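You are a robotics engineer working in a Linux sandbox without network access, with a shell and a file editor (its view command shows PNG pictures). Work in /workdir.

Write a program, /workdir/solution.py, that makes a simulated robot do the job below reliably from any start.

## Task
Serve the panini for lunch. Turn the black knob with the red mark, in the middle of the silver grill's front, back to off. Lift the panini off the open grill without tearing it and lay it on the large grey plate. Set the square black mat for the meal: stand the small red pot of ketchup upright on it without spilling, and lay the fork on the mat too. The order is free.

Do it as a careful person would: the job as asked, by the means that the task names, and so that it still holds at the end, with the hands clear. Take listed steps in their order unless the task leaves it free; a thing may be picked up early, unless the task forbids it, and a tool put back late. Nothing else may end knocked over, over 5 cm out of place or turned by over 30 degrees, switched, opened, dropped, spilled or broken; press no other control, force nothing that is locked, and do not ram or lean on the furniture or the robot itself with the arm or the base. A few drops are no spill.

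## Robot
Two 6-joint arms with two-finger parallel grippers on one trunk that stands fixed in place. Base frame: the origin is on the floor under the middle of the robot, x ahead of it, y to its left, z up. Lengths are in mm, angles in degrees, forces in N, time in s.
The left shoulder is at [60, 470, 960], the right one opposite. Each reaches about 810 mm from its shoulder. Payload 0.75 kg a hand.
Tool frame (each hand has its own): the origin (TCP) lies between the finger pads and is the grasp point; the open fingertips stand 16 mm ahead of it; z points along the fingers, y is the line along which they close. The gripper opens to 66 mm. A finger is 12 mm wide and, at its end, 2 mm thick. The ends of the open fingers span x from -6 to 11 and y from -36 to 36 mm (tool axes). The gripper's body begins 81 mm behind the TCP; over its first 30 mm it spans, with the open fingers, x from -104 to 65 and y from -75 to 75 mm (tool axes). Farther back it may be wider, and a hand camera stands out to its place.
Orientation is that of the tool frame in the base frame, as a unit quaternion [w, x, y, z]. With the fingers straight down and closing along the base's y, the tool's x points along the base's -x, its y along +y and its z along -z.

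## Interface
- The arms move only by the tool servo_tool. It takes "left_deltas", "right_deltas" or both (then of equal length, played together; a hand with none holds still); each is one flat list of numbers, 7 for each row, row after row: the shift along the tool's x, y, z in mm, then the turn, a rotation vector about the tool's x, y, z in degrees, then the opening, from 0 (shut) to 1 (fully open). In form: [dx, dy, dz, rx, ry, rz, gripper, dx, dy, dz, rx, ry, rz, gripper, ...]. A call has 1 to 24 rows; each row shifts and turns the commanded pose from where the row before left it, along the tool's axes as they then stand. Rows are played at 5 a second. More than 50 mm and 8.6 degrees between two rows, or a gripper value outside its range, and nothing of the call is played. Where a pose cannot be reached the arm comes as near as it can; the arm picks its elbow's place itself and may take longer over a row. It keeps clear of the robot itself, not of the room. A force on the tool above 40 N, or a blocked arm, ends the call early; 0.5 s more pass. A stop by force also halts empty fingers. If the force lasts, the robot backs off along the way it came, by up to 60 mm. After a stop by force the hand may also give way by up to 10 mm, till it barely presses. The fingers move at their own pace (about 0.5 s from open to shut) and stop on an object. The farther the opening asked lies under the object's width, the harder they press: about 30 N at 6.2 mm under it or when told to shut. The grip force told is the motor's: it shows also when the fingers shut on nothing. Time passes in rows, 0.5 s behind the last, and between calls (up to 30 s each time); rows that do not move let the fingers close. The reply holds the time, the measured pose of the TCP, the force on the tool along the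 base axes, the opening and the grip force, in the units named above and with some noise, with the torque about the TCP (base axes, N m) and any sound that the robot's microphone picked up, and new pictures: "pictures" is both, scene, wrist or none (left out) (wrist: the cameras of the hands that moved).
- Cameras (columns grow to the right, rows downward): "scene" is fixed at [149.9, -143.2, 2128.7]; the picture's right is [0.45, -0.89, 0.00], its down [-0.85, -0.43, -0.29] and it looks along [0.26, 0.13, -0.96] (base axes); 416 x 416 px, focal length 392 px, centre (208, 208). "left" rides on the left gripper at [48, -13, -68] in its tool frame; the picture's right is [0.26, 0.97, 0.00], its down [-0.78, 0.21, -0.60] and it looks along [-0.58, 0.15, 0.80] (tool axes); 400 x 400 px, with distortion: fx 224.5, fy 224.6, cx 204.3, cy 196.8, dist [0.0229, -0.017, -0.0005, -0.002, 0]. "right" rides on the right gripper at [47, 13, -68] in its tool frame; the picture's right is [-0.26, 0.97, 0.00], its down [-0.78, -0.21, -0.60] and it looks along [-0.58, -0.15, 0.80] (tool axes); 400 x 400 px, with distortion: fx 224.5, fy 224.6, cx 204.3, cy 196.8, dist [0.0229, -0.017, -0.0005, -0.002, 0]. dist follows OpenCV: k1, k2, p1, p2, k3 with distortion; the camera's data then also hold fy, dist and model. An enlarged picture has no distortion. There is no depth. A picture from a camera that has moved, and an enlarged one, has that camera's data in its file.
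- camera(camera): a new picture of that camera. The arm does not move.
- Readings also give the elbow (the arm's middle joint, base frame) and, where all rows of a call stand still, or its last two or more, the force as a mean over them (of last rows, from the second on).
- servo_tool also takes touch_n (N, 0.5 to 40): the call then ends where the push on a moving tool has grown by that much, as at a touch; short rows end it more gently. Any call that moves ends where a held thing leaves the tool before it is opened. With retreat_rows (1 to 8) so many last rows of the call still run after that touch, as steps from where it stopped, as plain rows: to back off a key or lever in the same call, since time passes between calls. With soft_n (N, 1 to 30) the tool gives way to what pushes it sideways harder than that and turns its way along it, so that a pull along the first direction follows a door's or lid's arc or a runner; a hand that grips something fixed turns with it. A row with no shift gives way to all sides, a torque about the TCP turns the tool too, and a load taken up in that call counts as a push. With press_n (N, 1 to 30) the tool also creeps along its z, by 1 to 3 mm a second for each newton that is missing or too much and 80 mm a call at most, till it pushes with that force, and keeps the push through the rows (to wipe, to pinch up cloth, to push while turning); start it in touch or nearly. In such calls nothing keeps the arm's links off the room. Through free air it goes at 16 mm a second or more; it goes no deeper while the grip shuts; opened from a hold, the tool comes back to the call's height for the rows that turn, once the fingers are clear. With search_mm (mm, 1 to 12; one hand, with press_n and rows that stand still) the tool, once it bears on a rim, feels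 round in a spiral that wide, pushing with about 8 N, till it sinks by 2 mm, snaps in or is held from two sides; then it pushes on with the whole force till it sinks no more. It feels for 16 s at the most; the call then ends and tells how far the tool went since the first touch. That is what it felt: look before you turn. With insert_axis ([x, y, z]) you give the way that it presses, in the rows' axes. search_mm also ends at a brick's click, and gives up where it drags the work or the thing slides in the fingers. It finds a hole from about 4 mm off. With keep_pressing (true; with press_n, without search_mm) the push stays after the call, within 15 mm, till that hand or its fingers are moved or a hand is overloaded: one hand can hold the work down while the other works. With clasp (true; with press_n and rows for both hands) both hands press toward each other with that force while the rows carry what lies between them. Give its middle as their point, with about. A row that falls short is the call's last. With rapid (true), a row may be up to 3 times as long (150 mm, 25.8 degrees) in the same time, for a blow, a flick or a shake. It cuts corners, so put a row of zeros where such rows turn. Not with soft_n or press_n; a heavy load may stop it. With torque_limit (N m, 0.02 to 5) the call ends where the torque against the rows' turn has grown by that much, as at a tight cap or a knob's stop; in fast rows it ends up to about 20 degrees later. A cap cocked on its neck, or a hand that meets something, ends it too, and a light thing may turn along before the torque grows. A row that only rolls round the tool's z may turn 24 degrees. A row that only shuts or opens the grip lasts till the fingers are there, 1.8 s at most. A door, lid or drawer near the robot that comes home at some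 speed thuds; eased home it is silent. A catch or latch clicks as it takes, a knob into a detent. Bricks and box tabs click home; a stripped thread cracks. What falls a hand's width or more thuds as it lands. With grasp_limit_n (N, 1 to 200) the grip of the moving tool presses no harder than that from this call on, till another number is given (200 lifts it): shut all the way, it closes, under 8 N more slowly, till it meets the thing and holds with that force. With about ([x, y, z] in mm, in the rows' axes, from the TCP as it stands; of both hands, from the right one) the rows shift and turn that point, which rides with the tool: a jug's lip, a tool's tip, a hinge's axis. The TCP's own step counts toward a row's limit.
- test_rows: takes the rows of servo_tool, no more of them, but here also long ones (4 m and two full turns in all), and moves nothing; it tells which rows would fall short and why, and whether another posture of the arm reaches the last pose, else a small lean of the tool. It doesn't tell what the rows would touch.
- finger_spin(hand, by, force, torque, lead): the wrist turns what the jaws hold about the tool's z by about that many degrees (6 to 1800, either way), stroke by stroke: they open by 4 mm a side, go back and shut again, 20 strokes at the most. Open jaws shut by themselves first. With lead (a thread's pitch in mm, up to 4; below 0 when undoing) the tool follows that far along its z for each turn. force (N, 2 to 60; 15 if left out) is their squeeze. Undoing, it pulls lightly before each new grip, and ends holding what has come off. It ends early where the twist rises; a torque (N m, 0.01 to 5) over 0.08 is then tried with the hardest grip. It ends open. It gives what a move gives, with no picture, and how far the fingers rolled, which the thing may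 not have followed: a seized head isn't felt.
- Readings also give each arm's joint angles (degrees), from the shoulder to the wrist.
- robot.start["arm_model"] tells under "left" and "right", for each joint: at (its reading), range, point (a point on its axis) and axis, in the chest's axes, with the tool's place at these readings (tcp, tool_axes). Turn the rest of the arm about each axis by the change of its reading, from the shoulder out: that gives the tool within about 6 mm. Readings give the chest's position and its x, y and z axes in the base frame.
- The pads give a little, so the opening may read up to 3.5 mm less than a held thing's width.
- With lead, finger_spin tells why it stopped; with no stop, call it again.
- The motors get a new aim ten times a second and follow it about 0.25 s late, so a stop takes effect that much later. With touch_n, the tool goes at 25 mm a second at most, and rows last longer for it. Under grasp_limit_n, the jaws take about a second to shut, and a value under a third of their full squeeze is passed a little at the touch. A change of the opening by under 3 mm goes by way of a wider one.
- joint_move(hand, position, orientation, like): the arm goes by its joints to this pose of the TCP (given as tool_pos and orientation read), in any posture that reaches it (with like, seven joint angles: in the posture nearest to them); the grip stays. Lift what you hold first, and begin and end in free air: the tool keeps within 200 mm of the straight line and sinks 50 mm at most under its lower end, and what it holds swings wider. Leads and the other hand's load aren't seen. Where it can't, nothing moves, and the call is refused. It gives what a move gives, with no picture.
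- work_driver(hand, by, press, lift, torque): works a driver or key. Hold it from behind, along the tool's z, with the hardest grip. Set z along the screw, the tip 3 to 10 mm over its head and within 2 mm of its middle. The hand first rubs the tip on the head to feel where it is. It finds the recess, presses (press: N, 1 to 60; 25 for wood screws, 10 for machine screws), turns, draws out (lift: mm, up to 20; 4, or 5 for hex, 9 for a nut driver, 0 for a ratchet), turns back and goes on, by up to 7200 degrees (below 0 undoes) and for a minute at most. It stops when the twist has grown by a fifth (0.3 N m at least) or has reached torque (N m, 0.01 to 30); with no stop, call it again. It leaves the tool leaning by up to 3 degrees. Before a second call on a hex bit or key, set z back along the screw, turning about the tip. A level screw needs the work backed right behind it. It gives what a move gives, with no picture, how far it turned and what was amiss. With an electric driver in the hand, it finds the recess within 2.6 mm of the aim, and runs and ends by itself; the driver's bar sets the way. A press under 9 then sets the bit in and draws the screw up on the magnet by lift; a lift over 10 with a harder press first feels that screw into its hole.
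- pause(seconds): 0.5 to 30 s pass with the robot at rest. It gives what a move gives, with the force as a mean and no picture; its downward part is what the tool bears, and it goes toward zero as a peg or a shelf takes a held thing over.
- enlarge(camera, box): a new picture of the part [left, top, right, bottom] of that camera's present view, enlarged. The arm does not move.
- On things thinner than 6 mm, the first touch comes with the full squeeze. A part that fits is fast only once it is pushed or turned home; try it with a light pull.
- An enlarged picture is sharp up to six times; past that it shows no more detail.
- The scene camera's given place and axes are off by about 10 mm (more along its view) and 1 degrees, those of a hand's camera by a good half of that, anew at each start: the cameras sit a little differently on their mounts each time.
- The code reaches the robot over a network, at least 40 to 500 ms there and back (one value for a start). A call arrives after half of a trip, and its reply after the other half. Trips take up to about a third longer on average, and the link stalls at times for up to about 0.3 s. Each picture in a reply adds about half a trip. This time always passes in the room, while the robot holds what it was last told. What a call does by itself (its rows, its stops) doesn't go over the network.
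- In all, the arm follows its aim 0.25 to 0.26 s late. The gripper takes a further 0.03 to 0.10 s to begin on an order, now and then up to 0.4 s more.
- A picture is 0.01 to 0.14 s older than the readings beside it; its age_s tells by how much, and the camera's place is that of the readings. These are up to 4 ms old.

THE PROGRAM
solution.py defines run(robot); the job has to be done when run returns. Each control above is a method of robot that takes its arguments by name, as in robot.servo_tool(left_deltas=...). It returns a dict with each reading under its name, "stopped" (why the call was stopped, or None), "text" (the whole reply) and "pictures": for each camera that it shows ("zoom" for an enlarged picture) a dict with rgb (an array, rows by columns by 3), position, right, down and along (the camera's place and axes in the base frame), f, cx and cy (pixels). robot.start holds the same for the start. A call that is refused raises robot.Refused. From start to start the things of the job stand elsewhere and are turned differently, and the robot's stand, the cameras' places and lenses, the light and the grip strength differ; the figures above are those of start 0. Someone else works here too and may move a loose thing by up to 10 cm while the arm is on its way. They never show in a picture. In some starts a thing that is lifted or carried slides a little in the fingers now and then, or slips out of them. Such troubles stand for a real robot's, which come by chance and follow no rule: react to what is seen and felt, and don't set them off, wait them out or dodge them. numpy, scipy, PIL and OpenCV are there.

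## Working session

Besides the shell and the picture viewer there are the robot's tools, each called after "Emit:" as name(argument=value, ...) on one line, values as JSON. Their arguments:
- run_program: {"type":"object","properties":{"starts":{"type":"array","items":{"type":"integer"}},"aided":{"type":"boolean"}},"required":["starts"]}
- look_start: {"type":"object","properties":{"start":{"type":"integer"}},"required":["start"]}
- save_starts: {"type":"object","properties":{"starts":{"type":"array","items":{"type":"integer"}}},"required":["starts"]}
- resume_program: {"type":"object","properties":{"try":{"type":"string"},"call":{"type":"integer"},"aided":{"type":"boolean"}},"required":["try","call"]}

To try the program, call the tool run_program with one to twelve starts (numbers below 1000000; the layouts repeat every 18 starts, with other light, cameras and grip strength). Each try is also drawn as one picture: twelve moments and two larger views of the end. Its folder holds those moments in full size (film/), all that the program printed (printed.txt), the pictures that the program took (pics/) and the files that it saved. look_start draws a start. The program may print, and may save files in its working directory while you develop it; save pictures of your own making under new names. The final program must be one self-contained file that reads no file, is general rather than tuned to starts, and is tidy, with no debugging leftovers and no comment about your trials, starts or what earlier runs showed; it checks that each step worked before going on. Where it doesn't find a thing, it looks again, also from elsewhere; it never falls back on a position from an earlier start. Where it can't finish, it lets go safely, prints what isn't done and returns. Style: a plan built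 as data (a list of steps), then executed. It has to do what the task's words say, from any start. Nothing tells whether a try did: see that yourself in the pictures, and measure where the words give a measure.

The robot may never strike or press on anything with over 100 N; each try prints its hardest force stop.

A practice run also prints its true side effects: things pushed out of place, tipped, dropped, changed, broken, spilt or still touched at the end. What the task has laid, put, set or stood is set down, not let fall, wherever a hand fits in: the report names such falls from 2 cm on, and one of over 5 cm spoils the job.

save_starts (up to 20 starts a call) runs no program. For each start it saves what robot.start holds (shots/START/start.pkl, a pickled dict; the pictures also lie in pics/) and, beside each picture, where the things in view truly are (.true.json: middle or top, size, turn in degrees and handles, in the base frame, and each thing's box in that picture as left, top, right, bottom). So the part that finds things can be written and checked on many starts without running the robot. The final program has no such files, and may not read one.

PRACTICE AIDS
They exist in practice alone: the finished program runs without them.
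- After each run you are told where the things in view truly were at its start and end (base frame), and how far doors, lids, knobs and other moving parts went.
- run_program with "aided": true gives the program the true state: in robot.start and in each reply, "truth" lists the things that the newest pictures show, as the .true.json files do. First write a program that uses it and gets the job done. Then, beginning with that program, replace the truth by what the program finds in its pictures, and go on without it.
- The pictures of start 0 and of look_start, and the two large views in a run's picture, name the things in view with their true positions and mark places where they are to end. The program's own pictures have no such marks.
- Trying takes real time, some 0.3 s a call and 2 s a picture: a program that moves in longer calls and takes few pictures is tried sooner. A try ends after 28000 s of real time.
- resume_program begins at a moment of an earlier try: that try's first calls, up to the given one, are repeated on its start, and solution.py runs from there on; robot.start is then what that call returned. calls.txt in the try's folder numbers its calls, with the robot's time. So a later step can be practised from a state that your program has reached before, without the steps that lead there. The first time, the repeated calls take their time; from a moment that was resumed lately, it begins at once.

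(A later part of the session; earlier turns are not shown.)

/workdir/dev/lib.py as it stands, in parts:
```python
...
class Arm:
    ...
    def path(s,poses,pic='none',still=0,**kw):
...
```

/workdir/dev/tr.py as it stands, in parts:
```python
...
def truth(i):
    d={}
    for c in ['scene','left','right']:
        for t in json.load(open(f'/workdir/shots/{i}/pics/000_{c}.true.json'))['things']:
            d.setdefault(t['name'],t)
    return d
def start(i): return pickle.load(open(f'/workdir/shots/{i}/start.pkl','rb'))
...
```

View /workdir/v/a.png

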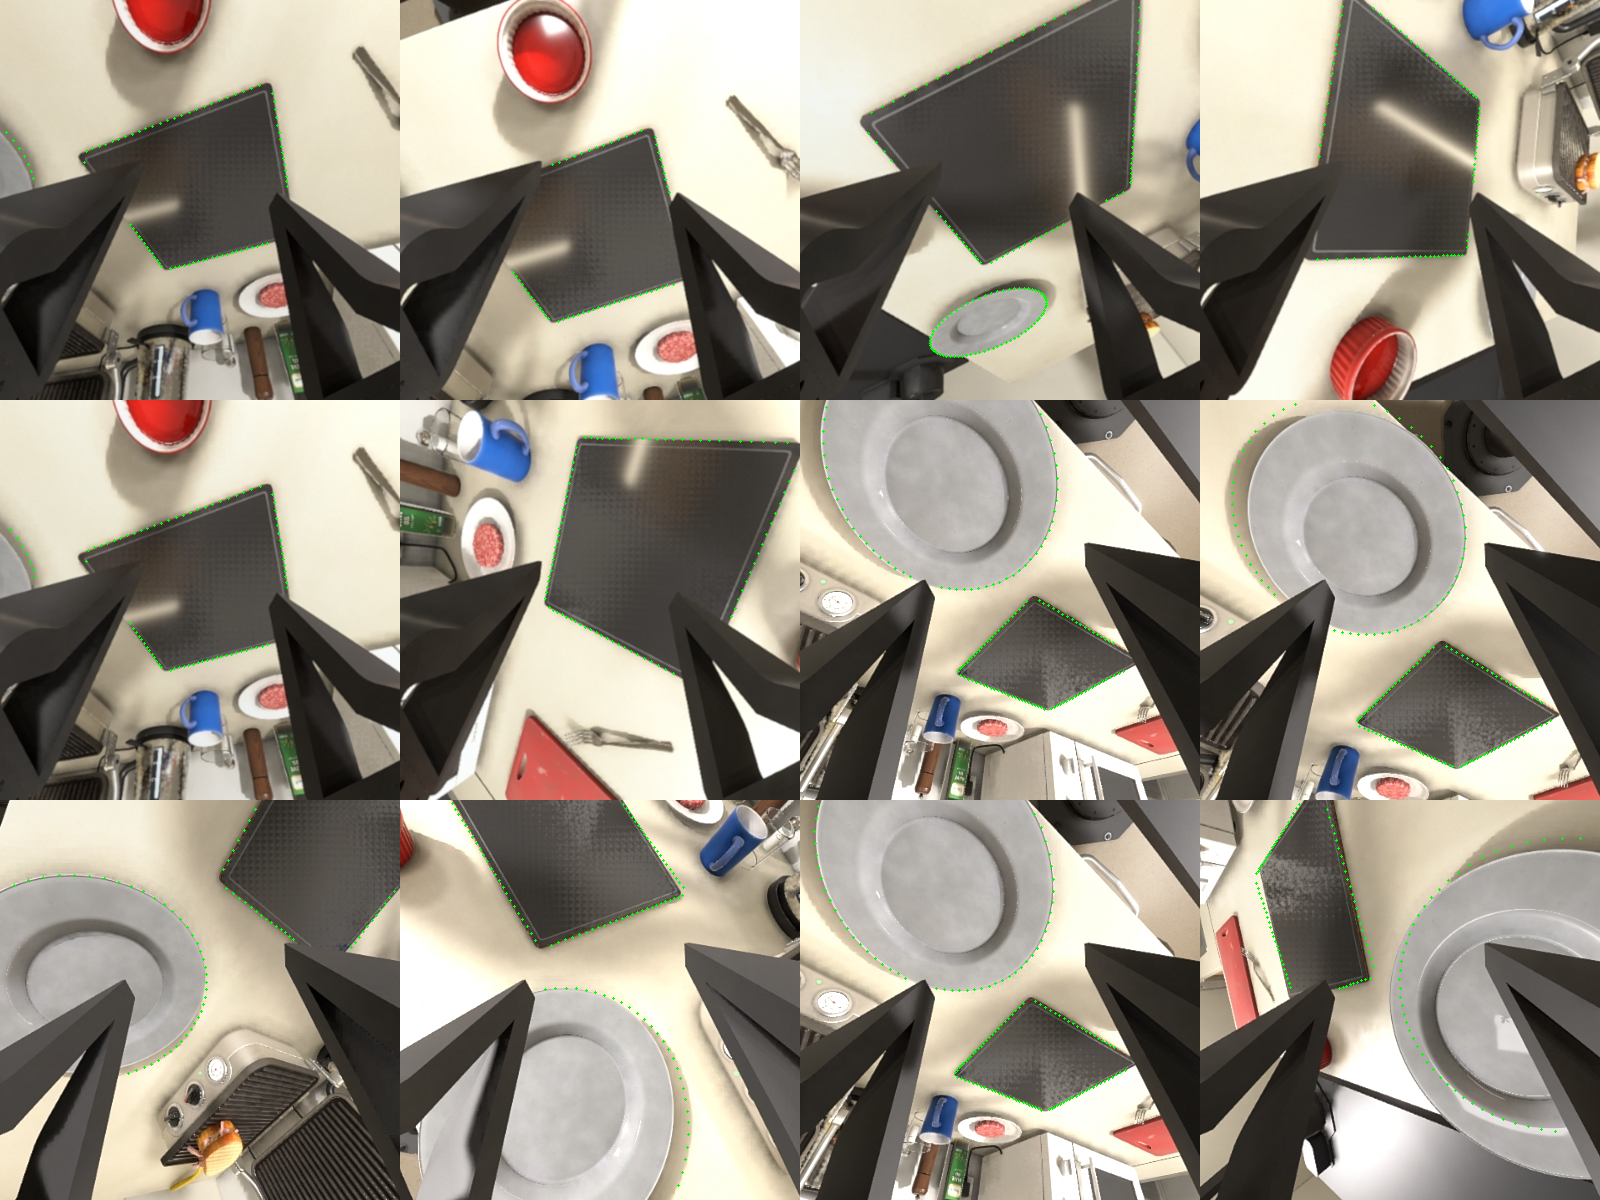

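```bash
cd /workdir; ls; ls dev runs; cat dev/lib.py; cat solution.py
```

```text
dev
pics
runs
shots
solution.py
start0
v
dev:
__pycache__
err.pkl
err.py
fing.pkl
fing.py
fitlag.py
geo.py
lib.py
mk.py
mont.py
ov.py
tr.py
vis.py

runs:
002_start1
003_start0
004_start0
005_start0
005_start22
005_start3
006_start3
007_start3
008_start3
009_start3
010_start0
010_start16
010_start3
import numpy as np, pickle, time, cv2
from scipy.spatial.transform import Rotation as Rot
np.set_printoptions(suppress=True,precision=1,linewidth=170)
def quatR(q): return Rot.from_quat([q[1],q[2],q[3],q[0]]).as_matrix()
def Rquat(R): return [float(x) for x in np.roll(Rot.from_matrix(R).as_quat(),1)]
def rv2R(v): return Rot.from_rotvec(v,degrees=True).as_matrix()
def R2rv(R): return Rot.from_matrix(R).as_rotvec(degrees=True)
def frame(yaw,pitch,roll=0):
    "pitch below horizontal; roll 0: camera underneath / on the robot's side"
    y,p=np.radians([yaw,pitch])
    z=np.array([np.cos(p)*np.cos(y),np.cos(p)*np.sin(y),-np.sin(p)]); yy=np.array([-np.sin(y),np.cos(y),0])
    return np.stack([np.cross(yy,z),yy,z],1)@rv2R([0,0,roll])
J=[0,1,3,4,5,6]
class Kin:
    def __init__(s,start,h):
        m=start['arm_model'][h]; o=np.array([0,0,960.])
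        s.at=np.array(m['at'])[J]; s.rng=np.array(m['range'])[J]; s.pt=np.array(m['point'])[J]+o
        s.ax=np.array(m['axis'])[J]; s.ax/=np.linalg.norm(s.ax,axis=1,keepdims=True)
        s.tcp=np.array(m['tcp'])+o; s.R0=Rot.from_matrix(np.array(m['tool_axes']).T).as_matrix()
    def chain(s,q):
        R=np.eye(3);t=np.zeros(3);P=[];A=[]
        rs=rv2R(s.ax*(q-s.at)[:,None])
        for a,p,r in zip(s.ax,s.pt,rs):
            P.append(R@p+t);A.append(R@a); t=t+R@(p-r@p); R=R@r
        return R@s.tcp+t,R@s.R0,np.array(P),np.array(A)
    def fk(s,q): return s.chain(q)[:2]
    def ik(s,p,R,q):
        q=np.array(q,float);W=np.array([1,1,1,3,3,3.])
        for i in range(60):
            p1,R1,P,A=s.chain(q); e=np.r_[p-p1,R2rv(R@R1.T)]*W; Jm=np.vstack([np.cross(A,p1-P).T*np.pi/180,A.T])*W[:,None]
            if np.abs(e).max()<0.02: break
            d=np.linalg.solve(Jm.T@Jm+0.02*np.eye(6),Jm.T@e); d*=min(1,15/np.abs(d).max())
            q=np.clip(q+d,s.rng[:,0],s.rng[:,1])
        return q,np.linalg.norm(e)
    def lag(s,q,way):
        p,R,P,A=s.chain(q)
        g=np.cross(P[2]+P[4]+0.5*p-2.5*P[1],[0,0,-1])@A[1]/1000
        return np.array([0,0.08+1.6*g,0.25,0,0.12,0])-way*np.array([0.15,0.5+0.62*abs(g),0.5,0.15,0.23,0.18])
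class Arm:
    def __init__(s,robot,h,start=None):
        s.r=robot;s.h=h;s.k=Kin(start or robot.start,h);s.take(robot.start);s.g=min(1,s.w/66);s.way=np.zeros(6);s.bias=np.zeros(6)
        s.p=s.mp.copy();s.R=s.mR.copy();s.cp=s.p.copy();s.cR=s.R.copy();s.qg=s.q.copy()
    def take(s,o):
        h=s.h;s.o=o;s.mp=np.array(o[h+'_tool_pos']);s.mR=quatR(o[h+'_orientation']);s.F=np.array(o[h+'_ft_force']);s.w=o[h+'_opening']
        s.q=s.k.ik(s.mp,s.mR,np.array(o[h+'_joint angles'])[J])[0]
    def rep(s,tag=''):
        o=s.o; tr=''
        for t in o.get('truth') or []:
            if t['name']=='panini' and s.h=='right': tr+=' PAN %s %s'%(t['centre'],t['top_z'])
            if t['name']=='function dial' and t['now']<80: tr+=' DIAL %s'%t['now']
        print(tag,'t',o['clock'],s.p.round(0),'e',(s.mp-s.p),R2rv(s.mR@s.R.T),'F',s.F.round(0),'w',s.w,o[s.h+'_grasp_force'],(o['stopped'] or '')[:70],tr)
    def play(s,cmds,pic,**kw):
        rows=[];ends=[];cp,cR=s.cp,s.cR
        for p,R,g in cmds:
            rv=R2rv(cR.T@R); n=int(max(1,np.ceil(np.linalg.norm(p-cp)/48),np.ceil(np.linalg.norm(rv)/8.4))); dp=(p-cp)/n
            for i in range(n):
                rows.append(list(cR.T@dp)+list(rv/n)+[min(1,max(0,g))]); cR=cR@rv2R(rv/n); cp=cp+dp; ends.append((cp,cR))
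        n=len(rows)
        for i in range(0,n,24):
            o=s.r.servo_tool(**{s.h+'_deltas':[float(x) for r in rows[i:i+24] for x in r]},pictures=pic if i+24>=n else 'none',**kw)
            s.take(o)
            if o['stopped']:
                import re
                m=re.search(r'row (\d+)',o['stopped']); k=i+int(m.group(1))-1 if m else min(n,i+24)-1
                a=ends[k-1] if k else (s.cp,s.cR); b=ends[k]; d=b[0]-a[0]
                t=(s.mp-a[0])@d/(d@d) if d@d>1e-6 else 0.5
                s.cp=a[0]+t*d; s.cR=a[1]@rv2R(np.clip(t,0,1)*R2rv(a[1].T@b[1])); s.p=s.mp.copy(); s.R=s.mR.copy(); s.qg=s.q.copy()
                return False
        s.cp,s.cR=cp,cR
        return True
    def path(s,poses,pic='none',still=0,**kw):
        cmds=[];q=s.qg
        for p,R,g in poses:
            qn,e=s.k.ik(p,R,q)
            if e>2: print('UNREACH',p,e,qn)
            s.way=np.clip(s.way+(qn-q)/0.1,-1,1); q=qn
            cmds.append(s.k.fk(q-s.k.lag(q,s.way)-s.bias)+(g,))
        s.qg=q;s.p,s.R,s.g=poses[-1]
        return s.play(cmds+[cmds[-1]]*still,pic,**kw)
    def hold(s,pic='none',n=1):
        s.way*=0
        s.play([s.k.fk(s.qg-s.k.lag(s.qg,s.way)-s.bias)+(s.g,)]*n,pic)
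    def settle(s,tol=1.0,n=5):
        for i in range(n):
            e=s.qg-s.q
            if s.dbg: print('   settle',s.mp-s.p,np.array2string(e,precision=2),s.way,np.array2string(s.bias,precision=2))
            if np.linalg.norm(s.mp-s.p)<tol: break
            big=np.abs(e)>0.06
            s.bias-=np.where(big&(np.sign(e)==np.sign(s.way)),e*0.8,0); s.bias=np.clip(s.bias,-1.5,1.5)
            s.way=np.where(big,np.sign(e),0)
            s.play([s.k.fk(s.qg-s.k.lag(s.qg,s.way)-s.bias)+(s.g,)],'none')
    dbg=False
    def go(s,p=None,R=None,pic='none',step=25,g=None,still=0,tag='',ang=6,quiet=False,tol=None,n=1,**kw):
        p=s.p if p is None else np.array(p,float); R=s.R if R is None else R
        g=s.g if g is None else g
        rv=R2rv(s.R.T@R)
        n=int(max(n,np.ceil(np.linalg.norm(p-s.p)/step),np.ceil(np.linalg.norm(rv)/ang)))
        ok=s.path([(s.p+(p-s.p)*t,s.R@rv2R(rv*t),s.g+(g-s.g)*t) for t in np.arange(1,n+1)/n],pic if not tol else 'none',still,**kw)
        if tol and ok:
            e0=s.mp-s.p; s.settle(tol); tag+=' (first %s)'%e0
            s.hold(pic)
        if not quiet or not ok: s.rep(tag)
        return ok
    def jm(s,p,R,**kw):
        q0=s.q
        s.take(s.r.joint_move(hand=s.h,position=[float(x) for x in p],orientation=Rquat(R),**kw)); s.cp=np.array(p,float);s.cR=R
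        s.p=s.mp.copy();s.R=s.mR.copy();s.qg=s.q.copy();s.way=np.sign(s.q-q0);s.rep('jm')
def Rc(c): return np.stack([c['right'],c['down'],c['along']],1)
def K(c): return np.array([[c['f'],0,c['cx']],[0,c.get('fy',c['f']),c['cy']],[0,0,1]])
def proj(c,P):
    P=np.asarray(P,float); q=(P.reshape(-1,3)-c['position'])@Rc(c)
    uv=cv2.projectPoints(q,np.zeros(3),np.zeros(3),K(c),np.array(c.get('dist',np.zeros(5)),float))[0]
    return uv.reshape(P.shape[:-1]+(2,))
def zoom(robot,cam,c,P,half_mm):
    u,v=proj(c,P); r=half_mm*c['f']/np.linalg.norm(np.array(P)-c['position']); n=c['rgb'].shape[0]
    u=np.clip(u,r,n-r);v=np.clip(v,r,n-r)
    return robot.enlarge(camera=cam,box=[int(u-r),int(v-r),int(u-r)+int(2*r),int(v-r)+int(2*r)])['pictures']['zoom']
def pan(o):
    for t in o.get('truth') or []:
        if t['name']=='panini': return t
import sys; sys.path.insert(0,'/workdir/dev')
from lib import *
def run(robot):
    T={t['name']:t for t in robot.start['truth']}
    M=np.array(T['table mat']['top']); PL=np.array(T['dinner plate']['centre'])
    D=[]
    for h,sg in [('left',1),('right',-1)]:
        a=Arm(robot,h); a.jm([350,sg*430,1150],frame(0,85))
        sh=np.array([60,sg*470,960.])
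        tgt=M if sg>0 else (M+PL)/2
        az=np.degrees(np.arctan2(tgt[1]-sh[1],tgt[0]-sh[0]))
        for yaw,pitch,roll,dist in [(0,90,0,330),(0,90,30,330),(0,90,-40,330),(0,100,0,300),(0,85,0,260),(0,80,60,300),(0,70,90,300),(20,60,90,300),(0,45,120,330),(0,35,150,330),(-15,50,120,330),(0,70,90,300),(0,90,0,330),(0,80,-60,300),(0,65,-90,300),(0,45,-120,330),(0,70,-70,300),(0,90,0,330)]:
            R=frame(az+yaw,pitch,roll); along=R@[-0.577,sg*0.153,0.802]; along=along+0.25*R[:,0];along/=np.linalg.norm(along)
            p=tgt-along*dist-R@[47,0,-68]; p[2]=max(p[2],1070)
            for i in range(30):
                w=p-R[:,2]*200-sh
                if np.linalg.norm(w)>585: p-=w*[1,1,0]/np.linalg.norm(w)*10
            if np.linalg.norm((p-R[:,2]*200-sh)[:2])<150: continue
            a.go(p,R,quiet=True); a.hold('wrist'); a.rep(str((yaw,pitch,roll)))
            D.append(dict(h=h,o=a.o,q=a.q))
        a.go([400,sg*470,1100],frame(0,90),quiet=True)
        for g in [1,0.6,0.3,0]:
            a.go(g=g,still=3,pic='wrist',quiet=True); D.append(dict(h=h,o=a.o,q=a.q,cal=1))
        a.go([300,sg*470,1190],frame(0,90),quiet=True,g=1)
    pickle.dump(dict(D=D,start=robot.start),open('data.pkl','wb'))
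```

```bash
cd /workdir; cat dev/tr.py dev/mk.py dev/geo.py dev/vis.py dev/fing.py dev/err.py
```

```text
import json,pickle,numpy as np
def truth(i):
    d={}
    for c in ['scene','left','right']:
        for t in json.load(open(f'/workdir/shots/{i}/pics/000_{c}.true.json'))['things']:
            d.setdefault(t['name'],t)
    return d
def start(i): return pickle.load(open(f'/workdir/shots/{i}/start.pkl','rb'))
if __name__=='__main__':
  for i in range(18):
    d=truth(i); s=start(i)
    k=d.get('function dial'); p=d['panini']; 
    c=np.array(p['corners']); e=c[1]-c[0]
    f=lambda v:' '.join('%d'%x for x in v)
    print(i,'dial',k and (f(k['centre']),k['axis'],k['now']),'pan',f(p['centre']),'yaw %.0f'%np.degrees(np.arctan2(e[1],e[0])),'%.0f %.0f'%(np.linalg.norm(e),np.linalg.norm(c[2]-c[1])),p['top_z'],'|plate',f(d['dinner plate']['centre']),f(d['dinner plate']['size']),'|ram',f(d['ramekin']['centre']),f(d['ramekin']['size']),'|mat',f(d['table mat']['top']),d['table mat']['yaw'],'|fork',f(d['fork']['centre']),d['fork']['yaw'],f(d['fork']['size']),[n for n in d if n not in('function dial','panini','dinner plate','ramekin','table mat','fork')])
import sys,cv2,numpy as np,os
# mk.py out cols scale files...
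out,cols,sc=sys.argv[1],int(sys.argv[2]),float(sys.argv[3])
ims=[]
for f in sys.argv[4:]:
    im=cv2.imread(f); im=cv2.resize(im,(int(400*sc),int(400*sc)),interpolation=cv2.INTER_CUBIC if sc>=1 else cv2.INTER_AREA)
    cv2.putText(im,f.split('/')[1][:16]+' '+os.path.basename(f)[:-4] if f.count('/')>1 else f,(4,14),0,0.45,(0,255,255),1); ims.append(im)
while len(ims)%cols: ims.append(ims[0]*0)
cv2.imwrite('/workdir/v/'+out+'.png',np.vstack([np.hstack(ims[i:i+cols]) for i in range(0,len(ims),cols)]))
import json,cv2,numpy as np
def load(f):
    c=json.load(open(f+'.json')); c={k:(np.array(v) if isinstance(v,list) else v) for k,v in c.items()}
    c['rgb']=cv2.imread(f+'.png')[:,:,::-1].copy(); return c
def Rc(c): return np.stack([c['right'],c['down'],c['along']],1)
def K(c): return np.array([[c['f'],0,c['cx']],[0,c.get('fy',c['f']),c['cy']],[0,0,1]])
def proj(c,P):
    P=np.asarray(P,float); q=(P.reshape(-1,3)-c['position'])@Rc(c)
    uv=cv2.projectPoints(q,np.zeros(3),np.zeros(3),K(c),np.array(c.get('dist',np.zeros(5)),float))[0]
    return uv.reshape(P.shape[:-1]+(2,))
def ray(c,uv):
    uv=np.asarray(uv,float); n=cv2.undistortPoints(uv.reshape(-1,1,2),K(c),np.array(c.get('dist',np.zeros(5)),float)).reshape(-1,2)
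    d=np.c_[n,np.ones(len(n))]@Rc(c).T
    return (d/np.linalg.norm(d,axis=1,keepdims=True)).reshape(uv.shape[:-1]+(3,))
def onz(c,uv,z):
    d=ray(c,uv); return c['position']+d*((z-c['position'][2])/d[...,2:3])
def ortho(c,cx,cy,z,half,res):
    g=np.arange(-half,half,res); X,Y=np.meshgrid(cx-g,cy-g,indexing='ij')
    uv=proj(c,np.stack([X,Y,X*0+z],-1)).astype(np.float32)
    return cv2.remap(c['rgb'],uv[...,0],uv[...,1],cv2.INTER_LINEAR)
def tri(cs,uvs):
    A=np.zeros((3,3));b=np.zeros(3)
    for c,uv in zip(cs,uvs):
        d=ray(c,uv);M=np.eye(3)-np.outer(d,d);A+=M;b+=M@c['position']
    return np.linalg.solve(A,b)
import numpy as np, cv2
from scipy.spatial.transform import Rotation as Rot
from scipy import ndimage
def rv2R(v): return Rot.from_rotvec(v,degrees=True).as_matrix()
def R2rv(R): return Rot.from_matrix(R).as_rotvec(degrees=True)
def quatR(q): return Rot.from_quat([q[1],q[2],q[3],q[0]]).as_matrix()
def pix(c,q):
    "camera-frame points -> pixels"
    z=np.maximum(q[...,2],1e-3); x=q[...,0]/z;y=q[...,1]/z
    if 'dist' in c:
        k1,k2,p1,p2,_=c['dist']; r2=np.minimum(x*x+y*y,2.5); k=1+k1*r2+k2*r2*r2
        x,y=x*k+2*p1*x*y+p2*(r2+2*x*x),y*k+p1*(r2+2*y*y)+2*p2*x*y
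    return np.stack([c['f']*x+c['cx'],c.get('fy',c['f'])*y+c['cy']],-1)
def samp(img,uv): return ndimage.map_coordinates(img,[uv[...,1],uv[...,0]],order=1,mode='nearest')
def gray(c): return np.log(c['rgb'].astype(np.float32).mean(2)+25)
def normals(uv,uv2):
    t=uv2-uv; t/=np.linalg.norm(t,axis=-1,keepdims=True)+1e-9; return np.stack([t[...,1],-t[...,0]],-1)
def shift_search(img,uv,n,reach,cap=0.12):
    g=cv2.GaussianBlur(img,(0,0),1.5); gx=cv2.Sobel(g,-1,1,0)/8; gy=cv2.Sobel(g,-1,0,1)/8
    s=np.arange(-reach,reach+1,2.); S=np.stack(np.meshgrid(s,s),-1).reshape(-1,1,2)
    p=np.clip(np.round(uv+S).astype(int),0,img.shape[0]-1)
    sc=np.clip(gx[p[...,1],p[...,0]]*n[:,0]+gy[p[...,1],p[...,0]]*n[:,1],-cap/2,cap).mean(1)
    return S[sc.argmax(),0],sc.max()
def find_edges(img,uv,n,reach,least=0.03):
    t=np.arange(-reach-1,reach+1.01,0.5); P=uv[:,None]+t[:,None]*n[:,None]; tn=np.stack([-n[:,1],n[:,0]],-1)[:,None]
    v=(samp(img,P)+samp(img,P+tn)+samp(img,P-tn))/3
    g=ndimage.gaussian_filter1d(v,1.2,axis=1,order=1)*2
    i=(g*np.exp(-0.5*(t/(reach*1.2))**2))[:,1:-1].argmax(1)+1; k=np.arange(len(i))
    a,b,c=g[k,i-1],g[k,i],g[k,i+1]
    d=t[i]+0.25*np.clip((a-c)/np.minimum(a-2*b+c,-1e-9),-1,1)
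    ok=(b>least)&(b>=a)&(b>=c)&(uv.min(1)>3)&(uv.max(1)<img.shape[0]-4)
    return uv+d[:,None]*n,ok
def mount(o,h):
    c=o['pictures'][h];p=np.array(o[h+'_tool_pos']);R=quatR(o[h+'_orientation'])
    return R.T@(c['position']-p),R.T@np.stack([c['right'],c['down'],c['along']],1)
def nominal(h):
    s=1 if h=='right' else -1
    r=np.array([-s*0.256,0.967,0.0]);a=np.array([-0.5765,-s*0.153,0.8025])
    return np.array([44.3,s*12.5,-67.5]),Rot.from_matrix(np.stack([r,np.cross(a,r),a],1)).as_matrix()
def solve(res,x,sigma,scale,n=3,x0=None):
    x=np.array(x,float);sigma=np.array(sigma,float);x0=np.zeros(len(x)) if x0 is None else x0
    for i in range(n):
        r=res(x);Jm=np.stack([(res(x+0.01*s*e)-r)/0.01 for s,e in zip(sigma,np.eye(len(x)))],1)
        d=np.zeros(len(x))
        for j in range(6):
            w=1/(1+((r+Jm@d)/scale)**2)
            d=-np.linalg.solve(Jm.T@(Jm*w[:,None])+np.eye(len(x)),Jm.T@(w*r)+(x-x0)/sigma)
        x=x+d*sigma
    return x
import sys; sys.path.insert(0,'dev')
from vis import *; import pickle; from tr import start
from scipy.optimize import least_squares
np.set_printoptions(suppress=True,precision=2,linewidth=170)
def fmodel(sh,w):
    P=[];T=[]
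    for s in(-1,1):
        a0,a1,y0,yt,tx,ty,bx,by=sh
        A=np.array([a0,s*(w/2+y0),16]);B=np.array([a1,s*(w/2+y0),16]);A2=A+[0,s*yt,0]
        dt=np.array([tx,s*ty,-1]);db=np.array([bx,s*by,-1])
        for t in np.linspace(2,26,13): P.append(A2+dt*t);T.append(s*dt)
        for t in np.linspace(0.15,0.85,8): P.append(A+(B-A)*t);T.append(-s*(B-A)/12)
        for t in np.linspace(2,34,13): P.append(B+db*t);T.append(-s*db)
    return np.array(P),np.array(T)
G={}
for r in(0,3,16):
    d=pickle.load(open(f'runs/010_start{r}/data.pkl','rb'))
    for e in d['D']:
        o=e['o'];h=e['h']
        if e.get('cal') and o[h+'_opening']>10: G.setdefault((r,h),[]).append((o['pictures'][h],o[h+'_opening']))
for r in range(18):
    s=start(r)
    for h in('left','right'): G.setdefault((r,h),[]).append((s['pictures'][h],s[h+'_opening']))
keys=list(G); sh=np.array([5.1,-5.1,0.25,1.4,0.2,0.43,-0.21,0.0]); X=np.zeros((len(keys),6))
def pr(k,x,sh,c,w):
    p,R=nominal(k[1]);P,T=fmodel(sh,w);R=rv2R(x[3:])@R;p=p+x[:3]
    uv=pix(c,(P-p)@R);return uv,normals(uv,pix(c,(P+T*0.3-p)@R))
for i,k in enumerate(keys):
    c,w=G[k][0];uv,n=pr(k,X[i],sh,c,w);p,R=nominal(k[1]);P,T=fmodel(sh,w)
    g=cv2.GaussianBlur(gray(c),(0,0),1.5); gx=cv2.Sobel(g,-1,1,0)/8; gy=cv2.Sobel(g,-1,0,1)/8
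    S=np.mgrid[-16:16.1:1,-16:16.1:1,-16:16.1:2].reshape(3,-1).T
    q=np.clip(np.round(pix(c,((P-p)@R)[None]-S[:,None])).astype(int),0,399)
    sc=np.clip(gx[q[...,1],q[...,0]]*n[:,0]+gy[q[...,1],q[...,0]]*n[:,1],-0.03,0.06).mean(1);X[i,:3]=R@S[sc.argmax()]
for reach in(5,3,2,2):
    E=[]
    for i,k in enumerate(keys):
        for c,w in G[k]:
            uv,n=pr(k,X[i],sh,c,w);q,ok=find_edges(gray(c),uv,n,reach);E.append((i,k,c,w,q,n,ok))
    def res(v):
        s=v[:8];Y=v[8:].reshape(-1,6);r=[]
        for i,k,c,w,q,n,ok in E: r.append(((pr(k,Y[i],s,c,w)[0]-q)*n).sum(1)[ok])
        return np.concatenate(r+[[(s[0]+s[1])*5]*20])
    v=solve(lambda v:res(v)*2,np.r_[sh,X.ravel()],np.r_[1,1,1,1,.1,.1,.1,1e-4,np.tile([5,5,5,.6,.6,.6],len(X))],max(0.8,reach/2.5),2,np.r_[5,-5,0,1.3,.2,.45,-.2,0,X.ravel()*0]);sh=v[:8];X=v[8:].reshape(-1,6);r=res(v);print(reach,sh,np.median(abs(r)),np.mean(abs(r)<1))
print(X.mean(0),X.std(0));print(X[:8])
pickle.dump((sh,dict(zip(keys,X))),open('dev/fing.pkl','wb'))
ims=[]
for i,k,c,w,q,n,ok in E[::7][:8]:
    im=cv2.resize(c['rgb'][:,:,::-1],None,fx=1,fy=1).copy()
    for u,v in pr(k,X[i],sh,c,w)[0]: cv2.circle(im,(int(u+.5),int(v+.5)),1,(0,255,0),-1)
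    ims.append(im)
cv2.imwrite('v/a.png',np.vstack([np.hstack(ims[:4]),np.hstack(ims[4:8])]))
import sys; sys.path.insert(0,'dev')
from vis import *; import pickle; from lib import Kin
np.set_printoptions(suppress=True,precision=1,linewidth=170)
sh,MX=pickle.load(open('dev/fing.pkl','rb'))
def models(T,a=150,b=146):
    m=T['table mat'];y=np.radians(m['yaw']);u=np.array([np.cos(y),np.sin(y),0]);v=np.array([-u[1],u[0],0]);c=np.array(m['top'])-[0,0,2]
    P=[];Tn=[]
    for e,f,ha,hb in [(u,v,a,b),(-u,-v,a,b),(v,-u,b,a),(-v,u,b,a)]:
        for t in np.linspace(-0.9,0.9,25): P.append(c+e*ha+f*hb*t);Tn.append(-f)
    c=np.array(T['dinner plate']['centre'])
    for t in np.linspace(0,2*np.pi,70,endpoint=False):
        P.append([c[0]+134*np.cos(t),c[1]+134*np.sin(t),933]);Tn.append([np.sin(t),-np.cos(t),0])
    return np.array(P),np.array(Tn)
def fmask(c,h,mp,mR,w):
    m=np.zeros((400,400),np.uint8)
    for s in(-1,1):
        P=np.array([[5.3,s*(w/2+.8),16],[5.3+.22*55,s*(w/2+.8+.4*55),-39],[30,s*(w/2+30),-50],[0,s*(w/2+30),-70],[-5.3-.18*70,s*(w/2),-54],[-5.3,s*(w/2+.8),16]])
        cv2.fillPoly(m,[pix(c,(P-mp)@mR).astype(np.int32)],1)
    return cv2.dilate(m,np.ones((9,9)))>0
OUT={};ims=[]
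for r in(0,3,16):
    d=pickle.load(open(f'runs/010_start{r}/data.pkl','rb'));T={t['name']:t for t in d['start']['truth']};P,Tn=models(T)
    for e in d['D']:
        if e.get('cal'): continue
        o=e['o'];h=e['h'];c=o['pictures'][h];x=MX[(r,h)];mp,mR=nominal(h);mp=mp+x[:3];mR=rv2R(x[3:])@mR
        p=np.array(o[h+'_tool_pos']);R=quatR(o[h+'_orientation']);g=gray(c);fm=fmask(c,h,mp,mR,66)
        def pr(x,P):
            R2=rv2R(x[3:])@R;return ((P-(p+x[:3]+R2@mp))@(R2@mR))
        x=np.zeros(6)
        def vis(x):
            q=pr(x,P);uv=pix(c,q);k=(q[:,2]>50)&(np.abs(q[:,:2]).max(1)<1.1*q[:,2])&(uv.min(1)>3)&(uv.max(1)<396);ui=np.clip(uv,0,399).astype(int)
            k&=~fm[ui[:,1],ui[:,0]];return k,uv[k],normals(uv,pix(c,pr(x,P+Tn)))[k]
        k,uv,n=vis(x);s,sc=shift_search(g,uv,n,30,0.06);x=solve(lambda x:(pix(c,pr(x,P[k]))-uv-s).ravel(),x,[5,5,5,3,3,3],100,1)
        for reach in(14,10,6,4,3):
            k,uv,n=vis(x);q,ok=find_edges(g,uv,n,reach)
            f=lambda x:((pix(c,pr(x,P[k]))-q)*n).sum(1)[ok]/2
            x=solve(f,x,[10,10,10,4,4,4],reach/6,2)
        OUT.setdefault((r,h),[]).append((e['q'],p,R,x,np.median(abs(f(x)))*2,ok.sum()))
        if r==3: print(r,h,e['q'].round(0),'dp',x[:3],'dR',x[3:],'tool',R.T@x[3:],'%.2f'%(np.median(abs(f(x)))*2),ok.sum())
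        im=c['rgb'][:,:,::-1].copy()
        for u,v in vis(x)[1]: cv2.circle(im,(int(u+.5),int(v+.5)),1,(0,255,0),-1)
        ims.append(im)
pickle.dump(OUT,open('dev/err.pkl','wb'))
ims=ims[36:72:3];cv2.imwrite('v/a.png',np.vstack([np.hstack(ims[i:i+4]) for i in (0,4,8)]))
```

```bash
cd /workdir; python dev/tr.py; python -c "
import sys;sys.path.insert(0,'dev')
from tr import *
import json
print(json.dumps(truth(2),indent=0).replace('\n',' ')[:5000])
s=start(2); print(s.keys()); print(s['arm_model']['right'])
"
```

```text
0 dial ('672 -299 957', [0.98, 0.0, -0.17], 80.5) pan 768 -368 1024 yaw 126 124 55 1044.0 |plate 439 -227 922 270 266 25 |ram 348 83 933 90 88 46 |mat 571 156 916 -90.0 |fork 532 470 921 38.0 195 25 22 ['plastic board']
1 dial ('622 -349 957', [0.98, 0.0, -0.17], 80.5) pan 718 -418 1024 yaw 126 124 55 1044.0 |plate 430 -187 922 270 266 25 |ram 377 177 933 90 88 46 |mat 618 229 916 179.0 |fork 344 428 921 154.0 195 25 22 ['plastic board']
2 dial ('622 -398 957', [0.98, 0.0, -0.17], 80.5) pan 718 -468 1024 yaw 126 124 56 1044.0 |plate 381 -282 922 270 266 25 |ram 332 108 933 90 88 46 |mat 560 80 916 -90.0 |fork 500 320 921 -180.0 195 25 22 ['plastic board']
3 dial ('622 -298 957', [0.98, 0.0, -0.17], 80.5) pan 718 -368 1024 yaw 126 124 56 1044.0 |plate 394 -169 922 270 266 25 |ram 320 214 933 90 88 46 |mat 586 177 916 4.0 |fork 500 475 921 37.0 195 25 22 ['plastic board']
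4 dial ('622 -248 957', [0.98, 0.0, -0.17], 80.5) pan 718 -318 1024 yaw 126 124 56 1044.0 |plate 398 -157 922 270 266 25 |ram 348 227 933 90 88 46 |mat 560 230 916 -90.0 |fork 418 490 921 -77.0 195 25 22 ['plastic board']
5 dial ('622 -248 957', [0.98, 0.0, -0.17], 80.5) pan 718 -318 1024 yaw 126 124 56 1044.0 |plate 422 -96 922 270 266 25 |ram 336 273 933 90 88 46 |mat 610 266 916 8.0 |fork 353 528 921 -150.0 195 25 22 ['heat dial', 'top right drawer unit drawer']
6 dial ('622 -248 957', [0.98, 0.0, -0.17], 80.5) pan 718 -318 1024 yaw 126 124 56 1044.0 |plate 420 -164 922 270 266 25 |ram 301 265 933 90 88 46 |mat 571 258 916 -159.0 |fork 494 529 921 178.0 195 25 22 ['heat dial', 'plastic board', 'top right drawer unit drawer']
7 dial ('622 -298 957', [0.98, 0.0, -0.17], 80.5) pan 718 -368 1024 yaw 126 124 56 1044.0 |plate 375 -228 922 270 266 25 |ram 300 90 933 90 88 46 |mat 560 180 916 -90.0 |fork 512 461 921 126.0 195 25 22 ['plastic board']
8 dial ('622 -299 957', [0.98, 0.0, -0.17], 80.5) pan 718 -368 1024 yaw 126 124 55 1044.0 |plate 400 -247 922 270 266 25 |ram 301 88 933 90 88 46 |mat 584 133 916 -2.0 |fork 420 410 921 33.0 195 25 22 ['plastic board']
9 dial ('622 -248 957', [0.98, 0.0, -0.17], 80.5) pan 718 -318 1024 yaw 126 124 56 1044.0 |plate 421 -127 922 270 266 25 |ram 306 208 933 90 88 46 |mat 560 230 916 -90.0 |fork 520 511 921 -134.0 195 25 22 ['heat dial', 'top right drawer unit drawer']
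10 dial ('622 -299 957', [0.98, 0.0, -0.17], 80.5) pan 718 -368 1024 yaw 126 124 55 1044.0 |plate 412 -220 922 270 266 25 |ram 319 94 933 90 88 46 |mat 580 132 916 3.0 |fork 381 466 921 -147.0 195 25 22 ['plastic board']
11 dial ('672 -248 957', [0.98, 0.0, -0.17], 80.5) pan 768 -318 1024 yaw 126 124 56 1044.0 |plate 470 -93 922 270 266 25 |ram 364 202 933 90 88 46 |mat 610 230 916 -90.0 |fork 574 527 921 -135.0 195 25 22 ['heat dial', 'top right drawer unit drawer']
12 dial ('622 -299 957', [0.98, 0.0, -0.17], 80.5) pan 718 -368 1024 yaw 126 124 55 1044.0 |plate 423 -255 922 270 266 25 |ram 320 194 933 90 88 46 |mat 560 180 916 -90.0 |fork 496 391 921 -174.0 195 25 22 ['plastic board']
13 dial ('622 -248 957', [0.98, 0.0, -0.17], 80.5) pan 718 -318 1024 yaw 126 124 56 1044.0 |plate 440 -110 922 270 266 25 |ram 307 135 933 90 88 46 |mat 560 230 916 -90.0 |fork 410 520 921 -126.0 195 25 22 ['heat dial', 'top right drawer unit drawer']
14 dial ('622 -298 957', [0.98, 0.0, -0.17], 80.5) pan 718 -368 1024 yaw 126 124 56 1044.0 |plate 414 -164 922 270 266 25 |ram 348 179 933 90 88 46 |mat 577 168 916 -93.0 |fork 465 427 921 -36.0 195 25 22 ['plastic board']
15 dial ('672 -449 957', [0.98, 0.0, -0.17], 80.5) pan 768 -518 1024 yaw 126 124 55 1044.0 |plate 475 -406 922 270 266 25 |ram 369 -130 933 90 88 46 |mat 626 -10 916 6.0 |fork 423 286 921 -143.0 195 25 22 ['plastic board']
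16 dial ('622 -299 957', [0.98, 0.0, -0.17], 80.5) pan 718 -368 1024 yaw 126 124 55 1044.0 |plate 418 -143 922 270 266 25 |ram 335 216 933 90 88 46 |mat 560 180 916 -90.0 |fork 496 460 921 -93.0 195 25 22 ['plastic board']
17 dial ('622 -349 957', [0.98, 0.0, -0.17], 80.5) pan 718 -418 1024 yaw 126 124 55 1044.0 |plate 400 -248 922 270 266 25 |ram 336 125 933 90 88 46 |mat 572 139 916 89.0 |fork 500 344 921 164.0 195 25 22 ['plastic board']
{ "function dial": { "name": "function dial", "centre": [ 622.0, -398.0, 957.0 ], "handles": [ [ 619.0, -398.0, 958.0 ] ], "moves": "turns", "axis": [ 0.98, 0.0, -0.17 ], "pivot": [ 631.0, -398.0, 956.0 ], "now": 80.5, "shut_open": [ 0.0, 80.0 ], "box": [ 81, 216, 91, 224 ] }, "panini": { "name": "panini", "centre": [ 718.0, -468.0, 1024.0 ], "corners": [ [ 773.0, -500.0, 1037.0 ], [ 702.0, -402.0, 1010.0 ], [ 659.0, -438.0, 1011.0 ], [ 730.0, -534.0, 1037.0 ] ], "top_z": 1044.0, "box": [ 22, 213, 73, 244 ] }, "dinner plate": { "name": "dinner plate", "centre": [ 381.0, -282.0, 922.0 ], "size": [ 270.0, 266.0, 25.0 ], "yaw": 80.0, "tilt": 0, "foot_top_z": [ 910.0, 935.0 ], "box": [ 113, 150, 183, 215 ] }, "ramekin": { "name": "ramekin", "centre": [ 332.0, 108.0, 933.0 ], "size": [ 90.0, 88.0, 46.0 ], "yaw": 122.0, "tilt": 0, "foot_top_z": [ 910.0, 956.0 ], "box": [ 232, 203, 257, 229 ] }, "table mat": { "name": "table mat", "top": [ 560.0, 80.0, 916.0 ], "size": [ 240.0, 232.0 ], "yaw": -90.0 }, "fork": { "name": "fork", "centre": [ 500.0, 320.0, 921.0 ], "size": [ 195.0, 25.0, 22.0 ], "yaw": -180.0, "tilt": 0, "foot_top_z": [ 910.0, 932.0 ], "handles": [ [ 527.0, 320.0, 917.0 ] ], "box": [ 264, 258, 291, 310 ] }, "plastic board": { "name": "plastic board", "centre": [ 500.0, 600.0, 915.0 ], "size": [ 380.0, 260.0, 11.0 ], "yaw": 0.0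, "tilt": 0, "foot_top_z": [ 910.0, 921.0 ], "box": [ 295, 259, 402, 395 ] } }
dict_keys(['stopped', 'text', 'clock', 'left_tool_pos', 'left_orientation', 'left_ft_force', 'left_ft_torque', 'left_opening', 'left_grasp_force', 'left_joint angles', 'left_elbow', 'right_tool_pos', 'right_orientation', 'right_ft_force', 'right_ft_torque', 'right_opening', 'right_grasp_force', 'right_joint angles', 'right_elbow', 'chest position', 'chest axes', 'pictures', 'arm_model'])
{'at': [-59.19, -10.87, 0.0, 76.64, 0.01, 115.76, -59.23], 'range': [[-175.0, 175.0], [-104.0, 70.0], [0.0, 0.0], [2.0, 178.0], [-175.0, 175.0], [-105.0, 126.0], [-175.0, 175.0]], 'point': [[60.0, -470.0, -48.0], [60.0, -470.0, 0.0], [60.0, -470.0, 0.0], [61.0, -471.6, 305.8], [154.4, -628.3, 387.9], [201.1, -706.6, 429.0], [199.7, -704.2, 324.3]], 'axis': [[0.0, 0.0, 1.0], [0.8589, 0.5122, 0.0], [0.0, 0.0, 0.0], [0.8589, 0.5122, 0.0], [0.4671, -0.7832, 0.4104], [0.8588, 0.5123, 0.0002], [-0.0135, 0.023, -0.9996]], 'slides': [False, False, False, False, False, False, False], 'tcp': [198.5, -702.0, 229.3], 'tool_axes': [[-0.9999, -0.0002, 0.0127], [0.0001, 0.9997, 0.023], [-0.0127, 0.023, -0.9997]]}
```

Emit:
look_start(start=2)

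```text
clock: 0.0
left_tool_pos: [300.9, 470.1, 1193.1]
left_orientation: [-0.003, -0.001, 1.0, 0.001]
left_ft_force: [-0.2, -0.8, -0.5]
left_ft_torque: [-0.03, 0.05, 0.0]
left_opening: 66.1
left_grasp_force: 0.0
left_joint angles: [0.1, -16.7, 0.0, 81.4, -0.1, 115.7, 0.1]
left_elbow: [32.0, 471.5, 1264.6]
right_tool_pos: [198.5, -702.1, 1189.3]
right_orientation: [-0.006, 0.0, 1.0, 0.011]
right_ft_force: [0.2, -0.2, 0.7]
right_ft_torque: [0.02, 0.05, 0.01]
right_opening: 66.0
right_grasp_force: 0.1
right_joint angles: [-59.2, -10.9, 0.0, 76.6, 0.0, 115.8, -59.2]
right_elbow: [59.8, -473.0, 1266.6]
chest position: [0.0, 0.1, 960.0]
chest axes: [[1.0, 0.0, 0.0], [0.0, 1.0, 0.0], [0.0, 0.0, 1.0]]
pictures: runs/011_start2/pics/000_scene.png, runs/011_start2/pics/000_right.png, runs/011_start2/pics/000_left.png
```

View /workdir/runs/011_start2/pics/000_scene.png

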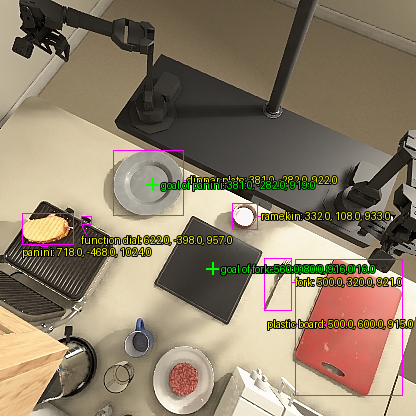

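```bash
cd /workdir; ls runs/00[4-9]*/ runs/00[4-9]*/pics | head -150
```

```text
runs/004_start0/:
calls.txt
film
film.png
log.pkl
pics
printed.txt
solution.py

runs/004_start0/pics:
000_left.json
000_left.png
000_right.json
000_right.png
000_scene.json
000_scene.png

runs/005_start0/:
calls.txt
film
film.png
log.pkl
pics
printed.txt
solution.py

runs/005_start0/pics:
000_left.json
000_left.png
000_right.json
000_right.png
000_scene.json
000_scene.png

runs/005_start22/:
calls.txt
film
film.png
log.pkl
pics
printed.txt
solution.py

runs/005_start22/pics:
000_left.json
000_left.png
000_right.json
000_right.png
000_scene.json
000_scene.png

runs/005_start3/:
calls.txt
film
film.png
log.pkl
pics
printed.txt
solution.py

runs/005_start3/pics:
000_left.json
000_left.png
000_right.json
000_right.png
000_scene.json
000_scene.png

runs/006_start3/:
calls.txt
film
film.png
pics
printed.txt
solution.py

runs/006_start3/pics:
000_left.json
000_left.png
000_right.json
000_right.png
000_scene.json
000_scene.png

runs/007_start3/:
calls.txt
film
film.png
pics
printed.txt
solution.py

runs/007_start3/pics:
000_left.json
000_left.png
000_right.json
000_right.png
000_scene.json
000_scene.png
015_left.json
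015_left.png
016_zoom.json
016_zoom.png
029_right.json
029_right.png
030_zoom.json
030_zoom.png
034_right.json
034_right.png
035_zoom.json
035_zoom.png
042_right.json
042_right.png
043_zoom.json
043_zoom.png
044_right.json
044_right.png
046_zoom.json
046_zoom.png
047_right.json
047_right.png
048_zoom.json
048_zoom.png
049_right.json
049_right.png
050_zoom.json
050_zoom.png
051_right.json
051_right.png
053_zoom.json
053_zoom.png

runs/008_start3/:
calls.txt
film
film.png
pics
printed.txt
solution.py

runs/008_start3/pics:
000_left.json
000_left.png
000_right.json
000_right.png
000_scene.json
000_scene.png
013_left.json
013_left.png
033_right.json
```

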